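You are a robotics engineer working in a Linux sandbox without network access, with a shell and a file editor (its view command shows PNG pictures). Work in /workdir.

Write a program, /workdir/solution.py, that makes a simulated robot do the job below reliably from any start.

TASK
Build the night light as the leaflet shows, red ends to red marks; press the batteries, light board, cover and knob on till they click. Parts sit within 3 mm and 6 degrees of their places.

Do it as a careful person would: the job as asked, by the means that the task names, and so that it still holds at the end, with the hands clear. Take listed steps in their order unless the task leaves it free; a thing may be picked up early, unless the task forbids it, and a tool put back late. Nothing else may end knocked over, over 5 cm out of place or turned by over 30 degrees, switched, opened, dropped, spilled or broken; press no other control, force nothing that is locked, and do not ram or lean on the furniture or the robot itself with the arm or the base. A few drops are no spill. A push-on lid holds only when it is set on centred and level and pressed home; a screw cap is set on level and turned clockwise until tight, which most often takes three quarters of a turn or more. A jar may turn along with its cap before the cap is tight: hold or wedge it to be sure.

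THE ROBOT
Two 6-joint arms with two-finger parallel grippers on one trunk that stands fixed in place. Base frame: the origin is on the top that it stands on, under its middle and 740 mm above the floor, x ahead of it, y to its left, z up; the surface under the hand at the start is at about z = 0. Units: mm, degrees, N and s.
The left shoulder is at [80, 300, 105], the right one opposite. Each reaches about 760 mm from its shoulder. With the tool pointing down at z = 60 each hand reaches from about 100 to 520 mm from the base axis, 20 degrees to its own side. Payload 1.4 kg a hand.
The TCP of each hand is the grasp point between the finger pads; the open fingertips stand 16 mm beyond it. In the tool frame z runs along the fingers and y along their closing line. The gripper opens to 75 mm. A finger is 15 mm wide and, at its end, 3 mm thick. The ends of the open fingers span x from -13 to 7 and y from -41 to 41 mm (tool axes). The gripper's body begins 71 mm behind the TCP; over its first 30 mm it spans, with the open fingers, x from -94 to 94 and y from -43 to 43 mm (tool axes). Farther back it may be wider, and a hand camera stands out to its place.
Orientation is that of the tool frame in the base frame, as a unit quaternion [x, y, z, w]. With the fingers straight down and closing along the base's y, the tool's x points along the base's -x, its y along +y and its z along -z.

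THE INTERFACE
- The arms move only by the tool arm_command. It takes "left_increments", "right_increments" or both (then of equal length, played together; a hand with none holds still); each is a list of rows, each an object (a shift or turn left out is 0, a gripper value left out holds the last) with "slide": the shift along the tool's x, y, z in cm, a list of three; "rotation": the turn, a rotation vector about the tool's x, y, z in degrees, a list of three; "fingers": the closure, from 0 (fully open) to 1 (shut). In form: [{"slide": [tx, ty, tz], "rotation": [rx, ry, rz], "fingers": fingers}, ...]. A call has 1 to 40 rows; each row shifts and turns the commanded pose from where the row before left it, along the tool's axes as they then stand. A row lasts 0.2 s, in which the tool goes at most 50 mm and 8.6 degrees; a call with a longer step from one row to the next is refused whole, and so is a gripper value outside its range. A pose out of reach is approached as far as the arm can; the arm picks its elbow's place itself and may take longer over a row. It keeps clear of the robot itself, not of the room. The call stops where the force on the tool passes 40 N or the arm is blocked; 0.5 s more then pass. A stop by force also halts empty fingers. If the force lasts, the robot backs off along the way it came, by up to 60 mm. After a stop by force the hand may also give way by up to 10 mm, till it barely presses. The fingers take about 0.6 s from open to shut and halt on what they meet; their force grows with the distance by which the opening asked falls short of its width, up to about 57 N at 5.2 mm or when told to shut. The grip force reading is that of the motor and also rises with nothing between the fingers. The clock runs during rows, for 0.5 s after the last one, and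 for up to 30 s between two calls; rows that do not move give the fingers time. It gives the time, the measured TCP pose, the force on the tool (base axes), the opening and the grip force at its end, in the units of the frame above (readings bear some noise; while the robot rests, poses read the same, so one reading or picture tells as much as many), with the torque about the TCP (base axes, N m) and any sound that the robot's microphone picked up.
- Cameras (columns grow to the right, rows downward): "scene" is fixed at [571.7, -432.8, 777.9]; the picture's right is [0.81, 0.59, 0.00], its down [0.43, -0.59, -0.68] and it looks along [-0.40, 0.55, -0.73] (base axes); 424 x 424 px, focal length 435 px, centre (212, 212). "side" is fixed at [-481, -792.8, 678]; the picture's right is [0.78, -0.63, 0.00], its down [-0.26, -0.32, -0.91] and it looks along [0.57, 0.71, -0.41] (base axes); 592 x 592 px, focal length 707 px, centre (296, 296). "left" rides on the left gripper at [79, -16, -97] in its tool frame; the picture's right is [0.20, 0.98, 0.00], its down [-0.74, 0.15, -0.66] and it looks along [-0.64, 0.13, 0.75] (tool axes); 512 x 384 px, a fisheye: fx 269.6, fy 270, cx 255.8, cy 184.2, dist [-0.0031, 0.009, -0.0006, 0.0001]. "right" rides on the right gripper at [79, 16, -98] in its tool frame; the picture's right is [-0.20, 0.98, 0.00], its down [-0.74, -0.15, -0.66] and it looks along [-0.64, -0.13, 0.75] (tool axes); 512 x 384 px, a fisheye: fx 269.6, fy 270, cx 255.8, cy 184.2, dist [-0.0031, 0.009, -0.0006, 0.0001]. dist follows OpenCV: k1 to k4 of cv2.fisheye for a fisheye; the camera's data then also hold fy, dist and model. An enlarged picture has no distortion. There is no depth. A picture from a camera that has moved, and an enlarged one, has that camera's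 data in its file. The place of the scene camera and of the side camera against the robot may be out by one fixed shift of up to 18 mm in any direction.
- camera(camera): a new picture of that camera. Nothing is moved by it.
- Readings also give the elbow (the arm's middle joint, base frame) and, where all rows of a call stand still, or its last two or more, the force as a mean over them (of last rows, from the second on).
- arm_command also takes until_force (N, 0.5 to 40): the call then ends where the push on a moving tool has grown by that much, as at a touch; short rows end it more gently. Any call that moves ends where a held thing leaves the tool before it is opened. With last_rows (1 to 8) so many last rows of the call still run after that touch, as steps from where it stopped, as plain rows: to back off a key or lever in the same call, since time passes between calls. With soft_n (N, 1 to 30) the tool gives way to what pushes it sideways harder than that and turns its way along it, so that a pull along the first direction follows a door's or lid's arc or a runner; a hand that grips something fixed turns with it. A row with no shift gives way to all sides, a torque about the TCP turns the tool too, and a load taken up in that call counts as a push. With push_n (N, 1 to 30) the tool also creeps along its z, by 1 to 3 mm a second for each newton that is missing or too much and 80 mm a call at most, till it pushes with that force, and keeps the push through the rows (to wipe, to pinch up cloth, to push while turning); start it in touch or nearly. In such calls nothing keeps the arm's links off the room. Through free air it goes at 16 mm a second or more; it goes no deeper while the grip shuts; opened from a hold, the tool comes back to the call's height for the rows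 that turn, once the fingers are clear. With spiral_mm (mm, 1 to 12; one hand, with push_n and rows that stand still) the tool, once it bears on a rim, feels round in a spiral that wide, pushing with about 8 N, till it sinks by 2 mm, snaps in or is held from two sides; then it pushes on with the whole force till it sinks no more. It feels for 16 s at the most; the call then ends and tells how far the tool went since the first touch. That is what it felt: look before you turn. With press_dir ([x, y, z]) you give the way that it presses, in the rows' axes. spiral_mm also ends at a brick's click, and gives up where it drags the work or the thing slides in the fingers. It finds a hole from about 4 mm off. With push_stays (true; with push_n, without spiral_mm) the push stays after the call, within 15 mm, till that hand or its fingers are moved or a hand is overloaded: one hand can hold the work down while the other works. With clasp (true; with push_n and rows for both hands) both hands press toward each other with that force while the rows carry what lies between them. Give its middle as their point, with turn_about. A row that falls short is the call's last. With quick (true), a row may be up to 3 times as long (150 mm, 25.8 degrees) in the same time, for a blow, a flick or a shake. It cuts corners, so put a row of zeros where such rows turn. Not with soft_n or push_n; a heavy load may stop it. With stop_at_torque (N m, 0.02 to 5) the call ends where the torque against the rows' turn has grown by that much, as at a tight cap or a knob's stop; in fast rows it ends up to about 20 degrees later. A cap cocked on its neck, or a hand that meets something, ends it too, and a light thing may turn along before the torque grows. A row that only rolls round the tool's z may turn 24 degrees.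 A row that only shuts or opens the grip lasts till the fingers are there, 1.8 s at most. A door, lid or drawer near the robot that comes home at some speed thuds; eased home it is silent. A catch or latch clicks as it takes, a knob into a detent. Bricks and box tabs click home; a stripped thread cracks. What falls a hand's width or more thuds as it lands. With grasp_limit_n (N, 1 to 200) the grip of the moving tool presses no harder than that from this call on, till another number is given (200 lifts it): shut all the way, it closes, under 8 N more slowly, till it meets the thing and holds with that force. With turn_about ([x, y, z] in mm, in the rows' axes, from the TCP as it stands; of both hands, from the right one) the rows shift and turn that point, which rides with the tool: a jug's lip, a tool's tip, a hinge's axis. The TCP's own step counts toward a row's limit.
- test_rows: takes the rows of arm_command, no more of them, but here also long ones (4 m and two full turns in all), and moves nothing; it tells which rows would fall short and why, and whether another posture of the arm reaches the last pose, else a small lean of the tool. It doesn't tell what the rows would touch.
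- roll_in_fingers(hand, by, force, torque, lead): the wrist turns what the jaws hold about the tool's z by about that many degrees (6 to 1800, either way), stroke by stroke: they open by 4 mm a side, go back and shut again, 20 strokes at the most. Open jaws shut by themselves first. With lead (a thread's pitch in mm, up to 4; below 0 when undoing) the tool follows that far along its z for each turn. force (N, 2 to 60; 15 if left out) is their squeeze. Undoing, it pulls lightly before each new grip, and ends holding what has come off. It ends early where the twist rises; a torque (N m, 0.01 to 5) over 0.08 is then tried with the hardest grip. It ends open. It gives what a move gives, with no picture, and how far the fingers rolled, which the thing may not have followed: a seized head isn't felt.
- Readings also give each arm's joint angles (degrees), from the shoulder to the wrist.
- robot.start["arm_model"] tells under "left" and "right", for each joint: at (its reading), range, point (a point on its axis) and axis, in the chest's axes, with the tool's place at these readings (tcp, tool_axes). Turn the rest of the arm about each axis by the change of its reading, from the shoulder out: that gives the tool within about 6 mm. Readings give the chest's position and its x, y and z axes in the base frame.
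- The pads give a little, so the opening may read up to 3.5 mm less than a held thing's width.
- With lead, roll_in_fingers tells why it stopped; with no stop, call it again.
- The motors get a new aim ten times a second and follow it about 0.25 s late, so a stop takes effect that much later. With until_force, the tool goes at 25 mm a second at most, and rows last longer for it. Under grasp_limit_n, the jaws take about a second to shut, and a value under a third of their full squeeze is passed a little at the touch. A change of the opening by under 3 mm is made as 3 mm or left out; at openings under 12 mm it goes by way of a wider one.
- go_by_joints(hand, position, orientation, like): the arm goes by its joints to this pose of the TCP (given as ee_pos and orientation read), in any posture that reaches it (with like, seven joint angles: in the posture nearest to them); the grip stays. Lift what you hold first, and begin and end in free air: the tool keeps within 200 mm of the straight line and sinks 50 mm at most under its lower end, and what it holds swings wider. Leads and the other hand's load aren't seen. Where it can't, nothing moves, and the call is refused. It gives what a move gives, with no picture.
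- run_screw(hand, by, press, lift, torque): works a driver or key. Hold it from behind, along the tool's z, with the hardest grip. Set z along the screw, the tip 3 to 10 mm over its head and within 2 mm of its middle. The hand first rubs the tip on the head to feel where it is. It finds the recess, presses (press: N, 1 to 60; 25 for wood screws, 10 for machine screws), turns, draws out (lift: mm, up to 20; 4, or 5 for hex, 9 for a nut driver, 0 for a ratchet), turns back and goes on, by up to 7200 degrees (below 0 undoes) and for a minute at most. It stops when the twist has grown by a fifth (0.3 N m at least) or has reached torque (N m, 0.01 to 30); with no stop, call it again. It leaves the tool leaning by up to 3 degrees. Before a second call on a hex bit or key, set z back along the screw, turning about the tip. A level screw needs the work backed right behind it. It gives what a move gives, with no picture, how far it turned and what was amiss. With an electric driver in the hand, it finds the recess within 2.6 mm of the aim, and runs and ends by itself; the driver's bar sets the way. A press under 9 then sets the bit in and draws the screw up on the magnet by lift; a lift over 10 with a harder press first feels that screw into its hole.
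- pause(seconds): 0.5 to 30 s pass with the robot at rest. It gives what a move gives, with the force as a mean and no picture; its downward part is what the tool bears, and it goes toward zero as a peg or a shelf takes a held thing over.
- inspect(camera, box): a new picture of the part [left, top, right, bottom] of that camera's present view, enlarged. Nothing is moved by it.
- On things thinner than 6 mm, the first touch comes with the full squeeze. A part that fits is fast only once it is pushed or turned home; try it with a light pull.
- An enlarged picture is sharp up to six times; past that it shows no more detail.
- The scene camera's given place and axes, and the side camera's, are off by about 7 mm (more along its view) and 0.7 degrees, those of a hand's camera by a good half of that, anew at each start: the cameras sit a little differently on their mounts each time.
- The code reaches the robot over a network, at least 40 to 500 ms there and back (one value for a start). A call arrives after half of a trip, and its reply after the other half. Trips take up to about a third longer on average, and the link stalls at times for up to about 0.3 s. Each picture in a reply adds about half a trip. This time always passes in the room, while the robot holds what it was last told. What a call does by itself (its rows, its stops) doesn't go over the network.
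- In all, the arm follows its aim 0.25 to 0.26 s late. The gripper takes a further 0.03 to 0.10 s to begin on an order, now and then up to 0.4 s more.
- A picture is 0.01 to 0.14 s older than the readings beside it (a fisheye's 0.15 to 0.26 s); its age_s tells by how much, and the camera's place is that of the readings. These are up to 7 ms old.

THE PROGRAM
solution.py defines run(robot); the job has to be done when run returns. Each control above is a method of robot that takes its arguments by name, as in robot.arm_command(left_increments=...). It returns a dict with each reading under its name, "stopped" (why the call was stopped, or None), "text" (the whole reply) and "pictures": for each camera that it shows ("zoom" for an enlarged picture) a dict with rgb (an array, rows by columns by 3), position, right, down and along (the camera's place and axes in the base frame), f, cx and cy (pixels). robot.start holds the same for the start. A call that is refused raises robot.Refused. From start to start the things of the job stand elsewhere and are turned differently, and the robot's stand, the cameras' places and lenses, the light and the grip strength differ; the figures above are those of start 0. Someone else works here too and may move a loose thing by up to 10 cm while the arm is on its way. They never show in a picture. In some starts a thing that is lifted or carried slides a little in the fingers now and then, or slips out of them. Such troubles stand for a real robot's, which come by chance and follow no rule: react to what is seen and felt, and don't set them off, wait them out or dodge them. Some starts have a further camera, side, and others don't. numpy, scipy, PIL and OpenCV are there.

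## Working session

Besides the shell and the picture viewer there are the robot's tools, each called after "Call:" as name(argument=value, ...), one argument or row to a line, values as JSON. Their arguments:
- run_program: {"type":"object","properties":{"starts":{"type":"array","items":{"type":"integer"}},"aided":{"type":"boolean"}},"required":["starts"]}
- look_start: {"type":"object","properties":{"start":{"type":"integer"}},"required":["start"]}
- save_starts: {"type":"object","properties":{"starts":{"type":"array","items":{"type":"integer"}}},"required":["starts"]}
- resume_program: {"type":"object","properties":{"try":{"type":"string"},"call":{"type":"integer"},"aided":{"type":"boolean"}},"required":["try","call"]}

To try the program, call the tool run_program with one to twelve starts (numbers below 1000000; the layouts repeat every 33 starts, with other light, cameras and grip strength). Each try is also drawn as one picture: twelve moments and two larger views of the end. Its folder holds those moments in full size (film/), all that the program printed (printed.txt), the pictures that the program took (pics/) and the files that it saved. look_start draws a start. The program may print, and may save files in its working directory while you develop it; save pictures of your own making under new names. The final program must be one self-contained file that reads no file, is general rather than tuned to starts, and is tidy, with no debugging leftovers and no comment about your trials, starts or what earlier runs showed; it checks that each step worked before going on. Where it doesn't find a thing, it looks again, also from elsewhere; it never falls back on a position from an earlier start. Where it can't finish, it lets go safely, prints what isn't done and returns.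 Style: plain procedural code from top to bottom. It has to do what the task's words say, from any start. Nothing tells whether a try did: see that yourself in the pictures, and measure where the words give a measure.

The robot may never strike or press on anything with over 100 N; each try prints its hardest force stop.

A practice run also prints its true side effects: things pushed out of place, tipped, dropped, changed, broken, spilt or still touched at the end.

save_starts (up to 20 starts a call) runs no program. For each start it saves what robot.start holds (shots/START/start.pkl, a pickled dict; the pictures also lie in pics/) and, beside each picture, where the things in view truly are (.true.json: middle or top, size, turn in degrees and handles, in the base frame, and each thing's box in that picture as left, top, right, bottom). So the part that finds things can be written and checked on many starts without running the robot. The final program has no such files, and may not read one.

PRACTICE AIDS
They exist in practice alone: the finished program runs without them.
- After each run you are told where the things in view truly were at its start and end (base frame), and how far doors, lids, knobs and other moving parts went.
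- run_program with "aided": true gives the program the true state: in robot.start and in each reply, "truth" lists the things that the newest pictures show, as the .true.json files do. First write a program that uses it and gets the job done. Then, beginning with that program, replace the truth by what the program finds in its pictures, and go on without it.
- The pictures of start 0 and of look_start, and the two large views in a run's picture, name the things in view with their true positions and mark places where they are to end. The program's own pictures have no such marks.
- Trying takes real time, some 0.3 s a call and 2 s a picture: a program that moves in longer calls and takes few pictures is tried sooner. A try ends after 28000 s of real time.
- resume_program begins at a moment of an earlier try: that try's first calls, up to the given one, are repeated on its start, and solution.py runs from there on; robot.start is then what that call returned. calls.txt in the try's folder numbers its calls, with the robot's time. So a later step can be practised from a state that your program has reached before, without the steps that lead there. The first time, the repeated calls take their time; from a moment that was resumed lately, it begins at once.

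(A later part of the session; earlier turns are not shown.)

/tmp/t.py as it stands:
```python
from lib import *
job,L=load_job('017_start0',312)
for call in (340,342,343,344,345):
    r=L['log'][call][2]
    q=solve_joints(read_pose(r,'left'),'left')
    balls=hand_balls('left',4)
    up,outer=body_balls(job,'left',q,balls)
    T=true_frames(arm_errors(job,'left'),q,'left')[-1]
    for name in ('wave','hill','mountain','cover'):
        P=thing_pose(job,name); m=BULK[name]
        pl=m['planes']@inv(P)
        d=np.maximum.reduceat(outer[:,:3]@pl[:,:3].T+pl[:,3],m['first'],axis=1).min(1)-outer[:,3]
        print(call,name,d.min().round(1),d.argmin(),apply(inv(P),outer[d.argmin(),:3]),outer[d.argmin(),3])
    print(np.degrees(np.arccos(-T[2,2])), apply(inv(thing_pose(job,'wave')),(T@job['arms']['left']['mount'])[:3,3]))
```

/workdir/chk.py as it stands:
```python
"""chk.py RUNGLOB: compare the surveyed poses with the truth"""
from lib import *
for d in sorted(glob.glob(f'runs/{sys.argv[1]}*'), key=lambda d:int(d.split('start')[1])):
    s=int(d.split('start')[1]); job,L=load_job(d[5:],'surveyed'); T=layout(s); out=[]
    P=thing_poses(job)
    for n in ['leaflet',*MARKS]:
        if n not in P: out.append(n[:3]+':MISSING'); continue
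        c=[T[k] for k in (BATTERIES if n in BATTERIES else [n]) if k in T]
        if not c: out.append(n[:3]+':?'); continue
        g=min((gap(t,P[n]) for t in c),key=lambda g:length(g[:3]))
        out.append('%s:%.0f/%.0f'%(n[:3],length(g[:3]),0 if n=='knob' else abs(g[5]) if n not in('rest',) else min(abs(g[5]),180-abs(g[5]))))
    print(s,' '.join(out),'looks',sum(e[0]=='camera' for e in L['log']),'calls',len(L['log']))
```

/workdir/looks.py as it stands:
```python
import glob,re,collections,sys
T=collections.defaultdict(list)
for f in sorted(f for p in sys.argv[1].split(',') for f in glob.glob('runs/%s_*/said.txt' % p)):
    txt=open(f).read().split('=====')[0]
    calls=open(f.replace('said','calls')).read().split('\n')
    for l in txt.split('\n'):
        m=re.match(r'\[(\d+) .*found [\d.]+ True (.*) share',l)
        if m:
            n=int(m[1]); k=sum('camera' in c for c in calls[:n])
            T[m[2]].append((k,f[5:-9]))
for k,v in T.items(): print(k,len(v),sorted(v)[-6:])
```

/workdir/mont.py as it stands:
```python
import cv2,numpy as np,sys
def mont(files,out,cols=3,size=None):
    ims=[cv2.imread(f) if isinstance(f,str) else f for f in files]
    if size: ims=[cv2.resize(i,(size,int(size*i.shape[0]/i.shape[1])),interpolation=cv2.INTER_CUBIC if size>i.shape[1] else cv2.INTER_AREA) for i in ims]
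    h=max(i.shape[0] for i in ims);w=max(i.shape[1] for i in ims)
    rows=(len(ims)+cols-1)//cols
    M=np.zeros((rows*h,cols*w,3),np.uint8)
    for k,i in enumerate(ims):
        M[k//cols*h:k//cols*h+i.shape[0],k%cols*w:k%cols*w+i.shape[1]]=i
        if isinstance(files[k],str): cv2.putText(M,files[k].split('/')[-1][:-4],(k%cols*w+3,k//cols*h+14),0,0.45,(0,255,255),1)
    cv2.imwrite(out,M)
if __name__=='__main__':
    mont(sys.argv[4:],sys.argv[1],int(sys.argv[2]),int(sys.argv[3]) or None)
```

Call:
run_program(
  starts=[121,93,68,112,116,76,110,127],
  aided=true,
)

```text
start 121: the program ran to its end; ended at 85 s after 55 calls; force stops 0; side effects: none; picture: runs/051_start121/film.png
truly, at the start (base frame, mm): lamp base middle [312.0, -202.0, 27.0], turned 169.0 degrees; wave panel middle [130.0, -420.0, 31.0], turned -88.0 degrees; hill panel middle [176.0, -418.0, 43.0], turned -88.0 degrees; mountain panel middle [222.0, -417.0, 56.0], turned -88.0 degrees; sun panel middle [267.0, -416.0, 70.0], turned -88.0 degrees; battery middle [350.0, 60.0, 7.0], turned 152.0 degrees; battery middle [432.0, 32.0, 7.0], turned -14.0 degrees; light board middle [459.0, 156.0, 8.0], turned -159.0 degrees; slotted cover middle [206.0, 19.0, 22.0], turned -39.0 degrees; dimmer knob middle [30.0, 174.0, 9.0], turned -46.0 degrees; panel rack middle [199.0, -418.0, 10.0], turned -88.0 degrees; battery rest middle [260.0, 230.0, 7.0], turned 0.0 degrees
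truly, at the end (base frame, mm): lamp base middle [312.0, -202.0, 27.0], turned 169.0 degrees; wave panel middle [130.0, -420.0, 31.0], turned -88.0 degrees; hill panel middle [176.0, -418.0, 43.0], turned -88.0 degrees; mountain panel middle [222.0, -417.0, 56.0], turned -88.0 degrees; sun panel middle [267.0, -416.0, 70.0], turned -88.0 degrees; battery middle [350.0, 60.0, 7.0], turned 152.0 degrees; battery middle [432.0, 32.0, 7.0], turned -14.0 degrees; light board middle [459.0, 156.0, 8.0], turned -159.0 degrees; slotted cover middle [206.0, 19.0, 22.0], turned -39.0 degrees; dimmer knob middle [30.0, 174.0, 9.0], turned -46.0 degrees; leaflet middle [612.0, -226.0, 133.0], turned -92.0 degrees; battery rest middle [260.0, 230.0, 7.0], turned 0.0 degrees
calls 55 cpu 17

start 93: the program ran to its end; ended at 133 s after 64 calls; force stops 0; side effects: none; picture: runs/051_start93/film.png
truly, at the start (base frame, mm): lamp base middle [275.0, -106.0, 27.0], turned 168.0 degrees; wave panel middle [289.0, -302.0, 31.0], turned -98.0 degrees; hill panel middle [334.0, -309.0, 43.0], turned -98.0 degrees; mountain panel middle [380.0, -315.0, 56.0], turned -98.0 degrees; sun panel middle [424.0, -322.0, 70.0], turned -98.0 degrees; battery middle [137.0, 181.0, 7.0], turned -89.0 degrees; battery middle [394.0, 326.0, 7.0], turned 179.0 degrees; light board middle [427.0, -133.0, 8.0], turned -7.0 degrees; slotted cover middle [326.0, 130.0, 22.0], turned 23.0 degrees; dimmer knob middle [79.0, 44.0, 9.0], turned 79.0 degrees; panel rack middle [357.0, -312.0, 10.0], turned -98.0 degrees; battery rest middle [260.0, 330.0, 7.0], turned 0.0 degrees; leaflet middle [609.0, -14.0, 133.0], turned -96.0 degrees
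truly, at the end (base frame, mm): lamp base middle [275.0, -106.0, 27.0], turned 168.0 degrees; wave panel middle [289.0, -302.0, 31.0], turned -98.0 degrees; hill panel middle [334.0, -309.0, 43.0], turned -98.0 degrees; mountain panel middle [380.0, -315.0, 56.0], turned -98.0 degrees; sun panel middle [424.0, -322.0, 70.0], turned -98.0 degrees; battery middle [137.0, 181.0, 7.0], turned -89.0 degrees; battery middle [394.0, 326.0, 7.0], turned 179.0 degrees; light board middle [427.0, -133.0, 8.0], turned -7.0 degrees; slotted cover middle [326.0, 130.0, 22.0], turned 23.0 degrees; dimmer knob middle [79.0, 44.0, 9.0], turned 79.0 degrees; panel rack middle [357.0, -312.0, 10.0], turned -98.0 degrees; battery rest middle [260.0, 330.0, 7.0], turned 0.0 degrees
calls 64 cpu 33

start 68: the program ran to its end; ended at 103 s after 71 calls; force stops 0; side effects: none; picture: runs/051_start68/film.png
truly, at the start (base frame, mm): lamp base middle [181.0, 212.0, 27.0], turned -97.0 degrees; wave panel middle [119.0, 11.0, 31.0], turned -81.0 degrees; hill panel middle [164.0, 18.0, 43.0], turned -81.0 degrees; mountain panel middle [210.0, 25.0, 56.0], turned -81.0 degrees; sun panel middle [254.0, 31.0, 70.0], turned -81.0 degrees; battery middle [113.0, 442.0, 7.0], turned 166.0 degrees; battery middle [95.0, 543.0, 7.0], turned -24.0 degrees; light board middle [480.0, 538.0, 8.0], turned -28.0 degrees; slotted cover middle [351.0, 318.0, 22.0], turned -83.0 degrees; dimmer knob middle [270.0, 755.0, 9.0], turned 109.0 degrees; leaflet middle [585.0, 206.0, 133.0], turned -91.0 degrees; panel rack middle [187.0, 21.0, 10.0], turned -81.0 degrees; battery rest middle [260.0, 630.0, 7.0], turned 0.0 degrees
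truly, at the end (base frame, mm): lamp base middle [181.0, 212.0, 27.0], turned -97.0 degrees; wave panel middle [119.0, 11.0, 31.0], turned -81.0 degrees; hill panel middle [164.0, 18.0, 43.0], turned -81.0 degrees; mountain panel middle [210.0, 25.0, 56.0], turned -81.0 degrees; sun panel middle [254.0, 31.0, 70.0], turned -81.0 degrees; battery middle [113.0, 442.0, 7.0], turned 166.0 degrees; battery middle [95.0, 543.0, 7.0], turned -24.0 degrees; light board middle [480.0, 538.0, 8.0], turned -28.0 degrees; slotted cover middle [351.0, 318.0, 22.0], turned -83.0 degrees; dimmer knob middle [270.0, 755.0, 9.0], turned 109.0 degrees; leaflet middle [585.0, 206.0, 133.0], turned -91.0 degrees; battery rest middle [260.0, 630.0, 7.0], turned 0.0 degrees
calls 71 cpu 24

start 112: the program ran to its end; ended at 93 s after 53 calls; force stops 0; side effects: none; picture: runs/051_start112/film.png
truly, at the start (base frame, mm): lamp base middle [267.0, -171.0, 27.0], turned -7.0 degrees; wave panel middle [168.0, -358.0, 31.0], turned -106.0 degrees; hill panel middle [212.0, -371.0, 43.0], turned -106.0 degrees; mountain panel middle [256.0, -383.0, 56.0], turned -106.0 degrees; sun panel middle [299.0, -396.0, 70.0], turned -106.0 degrees; battery middle [329.0, 239.0, 10.0], turned -143.0 degrees; battery middle [448.0, -131.0, 7.0], turned 3.0 degrees; light board middle [214.0, 373.0, 8.0], turned 4.0 degrees; slotted cover middle [248.0, 85.0, 22.0], turned 86.0 degrees; dimmer knob middle [82.0, -19.0, 9.0], turned 106.0 degrees; battery rest middle [380.0, 217.0, 7.0], turned 16.0 degrees; panel rack middle [234.0, -377.0, 10.0], turned -106.0 degrees
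truly, at the end (base frame, mm): lamp base middle [267.0, -171.0, 27.0], turned -7.0 degrees; wave panel middle [168.0, -358.0, 31.0], turned -106.0 degrees; hill panel middle [212.0, -371.0, 43.0], turned -106.0 degrees; mountain panel middle [256.0, -383.0, 56.0], turned -106.0 degrees; sun panel middle [299.0, -396.0, 70.0], turned -106.0 degrees; battery middle [329.0, 239.0, 10.0], turned -143.0 degrees; battery middle [448.0, -131.0, 7.0], turned 3.0 degrees; light board middle [214.0, 373.0, 8.0], turned 4.0 degrees; slotted cover middle [248.0, 85.0, 22.0], turned 86.0 degrees; dimmer knob middle [82.0, -19.0, 9.0], turned 106.0 degrees; leaflet middle [603.0, -128.0, 133.0], turned -88.0 degrees; battery rest middle [380.0, 217.0, 7.0], turned 16.0 degrees; panel rack middle [234.0, -377.0, 10.0], turned -106.0 degrees
calls 53 cpu 19

start 116: the program ran to its end; ended at 58 s after 40 calls; force stops 0; side effects: none; picture: runs/051_start116/film.png
truly, at the start (base frame, mm): lamp base middle [348.0, -186.0, 27.0], turned -77.0 degrees; wave panel middle [188.0, -426.0, 31.0], turned -81.0 degrees; hill panel middle [233.0, -419.0, 43.0], turned -81.0 degrees; mountain panel middle [279.0, -412.0, 56.0], turned -81.0 degrees; sun panel middle [323.0, -405.0, 70.0], turned -81.0 degrees; battery middle [455.0, 208.0, 7.0], turned -147.0 degrees; battery middle [222.0, 337.0, 7.0], turned -121.0 degrees; light board middle [308.0, 33.0, 8.0], turned -1.0 degrees; slotted cover middle [160.0, -14.0, 22.0], turned 152.0 degrees; dimmer knob middle [367.0, 241.0, 9.0], turned 145.0 degrees; battery rest middle [260.0, 230.0, 7.0], turned 0.0 degrees; panel rack middle [256.0, -415.0, 10.0], turned -81.0 degrees; leaflet middle [578.0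, -92.0, 133.0], turned -93.0 degrees
truly, at the end (base frame, mm): lamp base middle [348.0, -186.0, 27.0], turned -77.0 degrees; wave panel middle [188.0, -426.0, 31.0], turned -81.0 degrees; hill panel middle [233.0, -419.0, 43.0], turned -81.0 degrees; mountain panel middle [279.0, -412.0, 56.0], turned -81.0 degrees; sun panel middle [323.0, -405.0, 70.0], turned -81.0 degrees; battery middle [455.0, 208.0, 7.0], turned -147.0 degrees; battery middle [222.0, 337.0, 7.0], turned -121.0 degrees; light board middle [308.0, 33.0, 8.0], turned -1.0 degrees; slotted cover middle [160.0, -14.0, 22.0], turned 152.0 degrees; dimmer knob middle [367.0, 241.0, 9.0], turned 145.0 degrees; battery rest middle [260.0, 230.0, 7.0], turned 0.0 degrees; leaflet middle [578.0, -92.0, 133.0], turned -93.0 degrees
calls 40 cpu 14

start 76: the program ran to its end; ended at 107 s after 55 calls; force stops 0; side effects: none; picture: runs/051_start76/film.png
truly, at the start (base frame, mm): lamp base middle [297.0, 207.0, 27.0], turned -13.0 degrees; wave panel middle [119.0, -11.0, 31.0], turned -62.0 degrees; hill panel middle [160.0, 10.0, 43.0], turned -62.0 degrees; mountain panel middle [201.0, 32.0, 56.0], turned -62.0 degrees; sun panel middle [240.0, 52.0, 70.0], turned -62.0 degrees; battery middle [82.0, 624.0, 7.0], turned 62.0 degrees; battery middle [222.0, 428.0, 7.0], turned -67.0 degrees; light board middle [350.0, 414.0, 8.0], turned -136.0 degrees; slotted cover middle [453.0, 664.0, 22.0], turned 78.0 degrees; dimmer knob middle [446.0, 296.0, 9.0], turned -8.0 degrees; leaflet middle [615.0, 242.0, 133.0], turned -85.0 degrees; panel rack middle [180.0, 21.0, 10.0], turned -62.0 degrees; battery rest middle [260.0, 630.0, 7.0], turned 0.0 degrees
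truly, at the end (base frame, mm): lamp base middle [297.0, 207.0, 27.0], turned -13.0 degrees; wave panel middle [119.0, -11.0, 31.0], turned -62.0 degrees; hill panel middle [160.0, 10.0, 43.0], turned -62.0 degrees; mountain panel middle [201.0, 32.0, 56.0], turned -62.0 degrees; sun panel middle [240.0, 52.0, 70.0], turned -62.0 degrees; battery middle [82.0, 624.0, 7.0], turned 62.0 degrees; battery middle [222.0, 428.0, 7.0], turned -67.0 degrees; light board middle [350.0, 414.0, 8.0], turned -136.0 degrees; slotted cover middle [453.0, 664.0, 22.0], turned 78.0 degrees; dimmer knob middle [446.0, 296.0, 9.0], turned -8.0 degrees
calls 55 cpu 19

start 110: the program ran to its end; ended at 188 s after 88 calls; force stops 0; side effects: none; picture: runs/051_start110/film.png
truly, at the start (base frame, mm): lamp base middle [217.0, -13.0, 27.0], turned -162.0 degrees; wave panel middle [255.0, -275.0, 31.0], turned -55.0 degrees; hill panel middle [292.0, -249.0, 43.0], turned -55.0 degrees; mountain panel middle [330.0, -222.0, 56.0], turned -55.0 degrees; sun panel middle [366.0, -196.0, 70.0], turned -55.0 degrees; battery middle [168.0, 459.0, 7.0], turned -88.0 degrees; battery middle [551.0, 208.0, 7.0], turned -6.0 degrees; light board middle [461.0, 258.0, 8.0], turned -129.0 degrees; slotted cover middle [275.0, 267.0, 22.0], turned 34.0 degrees; dimmer knob middle [418.0, 531.0, 9.0], turned -170.0 degrees; panel rack middle [311.0, -235.0, 10.0], turned -55.0 degrees; battery rest middle [260.0, 430.0, 7.0], turned 0.0 degrees; leaflet middle [537.0, -66.0, 133.0], turned -92.0 degrees
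truly, at the end (base frame, mm): lamp base middle [217.0, -13.0, 27.0], turned -162.0 degrees; wave panel middle [255.0, -275.0, 31.0], turned -55.0 degrees; hill panel middle [292.0, -249.0, 43.0], turned -55.0 degrees; mountain panel middle [330.0, -222.0, 56.0], turned -55.0 degrees; sun panel middle [366.0, -196.0, 70.0], turned -55.0 degrees; battery middle [168.0, 459.0, 7.0], turned -88.0 degrees; battery middle [551.0, 208.0, 7.0], turned -6.0 degrees; light board middle [461.0, 258.0, 8.0], turned -129.0 degrees; slotted cover middle [275.0, 267.0, 22.0], turned 34.0 degrees; dimmer knob middle [418.0, 531.0, 9.0], turned -170.0 degrees; panel rack middle [311.0, -235.0, 10.0], turned -55.0 degrees; leaflet middle [537.0, -66.0, 133.0], turned -92.0 degrees; battery rest middle [260.0, 430.0, 7.0], turned 0.0 degrees
calls 88 cpu 26

start 127: the program ran to its end; ended at 170 s after 76 calls; force stops 0; side effects: none; picture: runs/051_start127/film.png
truly, at the start (base frame, mm): lamp base middle [270.0, 192.0, 27.0], turned -168.0 degrees; wave panel middle [160.0, -102.0, 31.0], turned -65.0 degrees; hill panel middle [201.0, -82.0, 43.0], turned -65.0 degrees; mountain panel middle [243.0, -63.0, 56.0], turned -65.0 degrees; sun panel middle [283.0, -44.0, 70.0], turned -65.0 degrees; battery middle [308.0, 588.0, 7.0], turned 55.0 degrees; battery middle [131.0, 175.0, 7.0], turned 87.0 degrees; light board middle [425.0, 521.0, 8.0], turned -54.0 degrees; slotted cover middle [239.0, 400.0, 22.0], turned -49.0 degrees; dimmer knob middle [18.0, 438.0, 9.0], turned 100.0 degrees; leaflet middle [498.0, 199.0, 133.0], turned -81.0 degrees; panel rack middle [222.0, -72.0, 10.0], turned -65.0 degrees; battery rest middle [210.0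, 580.0, 7.0], turned 0.0 degrees
truly, at the end (base frame, mm): lamp base middle [270.0, 192.0, 27.0], turned -168.0 degrees; wave panel middle [160.0, -102.0, 31.0], turned -65.0 degrees; hill panel middle [201.0, -82.0, 43.0], turned -65.0 degrees; mountain panel middle [243.0, -63.0, 56.0], turned -65.0 degrees; sun panel middle [283.0, -44.0, 70.0], turned -65.0 degrees; battery middle [308.0, 588.0, 7.0], turned 55.0 degrees; battery middle [131.0, 175.0, 7.0], turned 87.0 degrees; light board middle [425.0, 521.0, 8.0], turned -54.0 degrees; slotted cover middle [239.0, 400.0, 22.0], turned -49.0 degrees; dimmer knob middle [18.0, 438.0, 9.0], turned 100.0 degrees; panel rack middle [222.0, -72.0, 10.0], turned -65.0 degrees; leaflet middle [498.0, 199.0, 133.0], turned -81.0 degrees
calls 76 cpu 44
```

```bash
cd /workdir; python chk.py 051; python looks.py 051; grep -E "mark|found" runs/051_start110/said.txt | grep -E "battery" | cut -c1-90 | tail -30; rm -f v/*.png; python t.py 051_start127 knob
```

```text
68 lea:14/1 bas:5/1 cov:8/0 rac:7/0 res:9/1 fir:8/1 sec:6/0 boa:9/0 kno:7/0 looks 13 calls 72
76 lea:19/1 bas:7/0 cov:6/1 rac:4/0 res:6/0 fir:6/0 sec:5/1 boa:8/1 kno:8/0 looks 13 calls 56
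93 lea:4/2 bas:6/0 cov:11/5 rac:36/5 res:MISSING fir:6/5 sec:20/5 boa:5/1 kno:12/0 looks 13 calls 65
110 lea:2/1 bas:4/1 cov:4/0 rac:16/2 res:8/0 fir:6/2 sec:6/2 boa:6/0 kno:7/0 looks 21 calls 89
112 lea:? bas:13/1 cov:10/0 rac:8/1 res:20/2 fir:15/1 sec:13/0 boa:28/2 kno:16/0 looks 8 calls 54
116 lea:11/0 bas:10/0 cov:9/1 rac:12/0 res:14/0 fir:11/0 sec:10/0 boa:10/0 kno:10/0 looks 6 calls 41
121 lea:? bas:16/1 cov:17/1 rac:14/1 res:22/1 fir:18/1 sec:19/3 boa:21/1 kno:17/0 looks 9 calls 56
127 lea:6/0 bas:7/0 cov:13/1 rac:6/1 res:7/0 fir:10/1 sec:9/1 boa:9/0 kno:14/0 looks 17 calls 77
base 8 [(2, '051_start116'), (2, '051_start121'), (2, '051_start76'), (3, '051_start68'), (8, '051_start93'), (12, '051_start127')]
cover 8 [(2, '051_start68'), (2, '051_start76'), (3, '051_start112'), (3, '051_start121'), (4, '051_start127'), (7, '051_start93')]
rack 8 [(3, '051_start116'), (3, '051_start127'), (3, '051_start68'), (4, '051_start121'), (5, '051_start76'), (6, '051_start93')]
first battery 8 [(2, '051_start121'), (3, '051_start110'), (3, '051_start76'), (4, '051_start68'), (6, '051_start127'), (7, '051_start93')]
knob 8 [(4, '051_start127'), (6, '051_start112'), (6, '051_start93'), (7, '051_start121'), (8, '051_start110'), (9, '051_start68')]
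second battery 8 [(3, '051_start121'), (4, '051_start68'), (7, '051_start127'), (7, '051_start93'), (8, '051_start76'), (9, '051_start110')]
board 8 [(3, '051_start76'), (6, '051_start112'), (7, '051_start127'), (7, '051_start68'), (8, '051_start93'), (19, '051_start110')]
rest 7 [(7, '051_start112'), (8, '051_start121'), (12, '051_start68'), (12, '051_start76'), (16, '051_start127'), (20, '051_start110')]
[28 50s]   mark first battery [547. 215.] 0.41
[29 50s]   #12 found 0.82 True first battery share 0.83 n 49 odd 2 moved [18.1  9.8 -9.9 -
[34 67s]   mark second battery [ 344.  -312.7] 0.24
[35 67s]   #14 found 0.25 False second battery share 0.47 n 34 odd -1 moved [ 10.6  -0.3 -
[35 67s]   mark second battery [ 267.1 -210.5] 0.18
[44 88s]   mark second battery [ 274.5 -223.6] 0.09
[56 104s]   mark second battery [172.3 462. ] 0.66
[57 104s]   #22 found 0.82 True second battery share 0.89 n 81 odd 1 moved [-2.8 -1.7 -5.6
21 left [459. 308.] True 0.0 dist 510 rank [] 14
31 left [ 32. 254.] True 1.0 dist 512 rank [0] 17
38 left [ -67. -216.] False 0.0 dist 455 rank [] 24
40 left [516. 225.] False 0.0 dist 526 rank [] 15
45 left [449. 152.] True 1.0 dist 390 rank [0] 17
49 left [474.  33.] True 0.0 dist 344 rank [1] 12
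51 left [605. 132.] False 0.0 dist 392 rank [] 21
53 left [616. 180.] False 0.0 dist 483 rank [] 15
56 left [569. 353.] False 0.0 dist 555 rank [] 13
58 left [514. 182.] False 0.0 dist 415 rank [] 13
61 left [ 585. -116.] False 0.0 dist 415 rank [] 17
65 left [641.  79.] False 0.0 dist 434 rank [] 14
69 left [595. 137.] False 0.0 dist 406 rank [] 15
73 left [ 48. -20.] False 0.0 dist 311 rank [] 7
76 left [436. 312.] True 0.0 dist 580 rank [] 12
```

```bash
cd /workdir; grep -E "mark|found" runs/051_start110/said.txt | grep -E "board" | cut -c1-100 | tail -30; echo; grep -E "mark|found" runs/051_start127/said.txt | grep -E "base" | cut -c1-100;  grep -E "mark|found" runs/051_start93/said.txt | grep -E "base" | cut -c1-100; rm -f v/*.png; python t.py 051_start110 board; mv v/a.png v/b.png; python t.py 051_start127 base
```

```text
[29 50s]   mark board [468.7 260.8] 0.16
[51 98s]   mark board [501.5 321.1] 0.33
[52 98s]   mark board [204.9 436.2] 0.31
[57 104s]   mark board [480.2 268.5] 0.26
[61 117s]   mark board [132.6 418.7] 0.25
[62 117s]   #23 found 0.29 False board share 0.09 n 12 odd -1 moved [ 49.   25.1 -14.4  -5.6   5.5  
[62 117s]   mark board [446.7 249.2] 0.20
[78 165s]   mark board [476.  266.4] 0.10
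[80 168s]   mark board [463.9 261.7] 0.17
[82 171s]   mark board [465.2 260.5] 0.21
[83 171s]   #24 found 0.51 True board share 0.96 n 196 odd 0 moved [ 4.7  0.2  3.4 -0.5  0.1 -7.4]

[21 37s]   mark base [261.5 193.7] 0.26
[22 37s]   mark base [-32.4  11.1] 0.17
[31 61s]   mark base [258.4 196.9] 0.15
[31 61s]   mark base [118.  365.6] 0.14
[38 77s]   mark base [322.2 -50.5] 0.14
[38 77s]   mark base [ 12.2 -13.3] 0.13
[40 87s]   mark base [281.9 199.3] 0.36
[41 87s]   mark base [ 65.2 432.1] 0.15
[45 97s]   mark base [-57.1 413.6] 0.15
[45 97s]   mark base [ 87.  335.9] 0.14
[49 104s]   mark base [319.1 482. ] 0.17
[51 111s]   mark base [190.4 191.3] 0.13
[51 111s]   mark base [128.9 315.7] 0.12
[53 117s]   mark base [289.6 196.6] 0.36
[54 117s]   mark base [156.7  84.3] 0.10
[56 123s]   mark base [ 1.9 -4.8] 0.14
[56 123s]   mark base [312.6  35.8] 0.14
[58 130s]   mark base [280.7 198.8] 0.35
[59 130s]   #19 found 0.50 True base share 0.94 n 375 odd 1 moved [  2.6   0.1  -1.8  -0.    0.5 -15
[30 61s]   mark base [245.7 -81.4] 0.32
[31 61s]   mark base [  61.  -228.1] 0.15
[41 80s]   mark base [ 55.8 343.3] 0.18
[41 80s]   mark base [ 61.  385.4] 0.14
[47 91s]   mark base [277.3 -95.4] 0.48
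[48 91s]   #15 found 0.55 True base share 0.94 n 409 odd 1 moved [ 1.7  0.4  4.9 -1.7  0.7  3.6]
20 right [220. 188.] True 1.0 dist 646 rank [] 0
27 left [400. 166.] True 1.0 dist 541 rank [] 1
34 right [ 372. -166.] False 0.0 dist 632 rank [] 0
39 right [386. 253.] True 0.0 dist 703 rank [] 0
44 left [199. 434.] False 0.0 dist 537 rank [] 0
48 left [208. 352.] True 0.0 dist 544 rank [] 0
51 left [219. 113.] True 1.0 dist 396 rank [] 1
56 left [122. -36.] False 1.0 dist 348 rank [] 1
61 right [374. 114.] True 1.0 dist 524 rank [] 1
65 left [557. 180.] False 1.0 dist 530 rank [] 0
67 left [512. 246.] False 1.0 dist 617 rank [] 0
70 right [393. 223.] True 0.0 dist 727 rank [] 0
72 right [167. -45.] False 1.0 dist 608 rank [] 1
74 right [ 301. -151.] False 0.0 dist 495 rank [] 0
76 right [104. -43.] False 1.0 dist 504 rank [] 0
78 right [227.  88.] True 1.0 dist 556 rank [] 1
80 right [128.  56.] True 1.0 dist 497 rank [] 2
82 right [93. 82.] True 1.0 dist 446 rank [] 1
85 right [181.  42.] True 1.0 dist 588 rank [] 1
88 right [421.  83.] True 1.0 dist 605 rank [] 1
21 left [263. 243.] True 1.0 dist 384 rank [] 3
31 left [186. 114.] True 1.0 dist 344 rank [] 3
38 left [ 252. -165.] False 1.0 dist 303 rank [] 5
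40 left [331. 160.] True 0.0 dist 339 rank [0] 3
45 left [ 320. -152.] False 0.65625 dist 230 rank [] 4
49 left [ 210. -259.] False 0.0 dist 280 rank [] 1
51 left [370. 266.] True 0.0 dist 378 rank [] 5
53 left [417. 262.] True 1.0 dist 485 rank [0] 3
56 left [374. 326.] True 0.0 dist 428 rank [] 5
58 left [267.  63.] True 1.0 dist 298 rank [0] 3
61 left [372.  52.] True 1.0 dist 326 rank [0] 3
65 left [430. 186.] True 1.0 dist 441 rank [] 1
69 left [334. 122.] True 1.0 dist 366 rank [] 4
73 left [ 19. 257.] True 1.0 dist 447 rank [] 3
76 left [528. 138.] False 1.0 dist 504 rank [] 3
```

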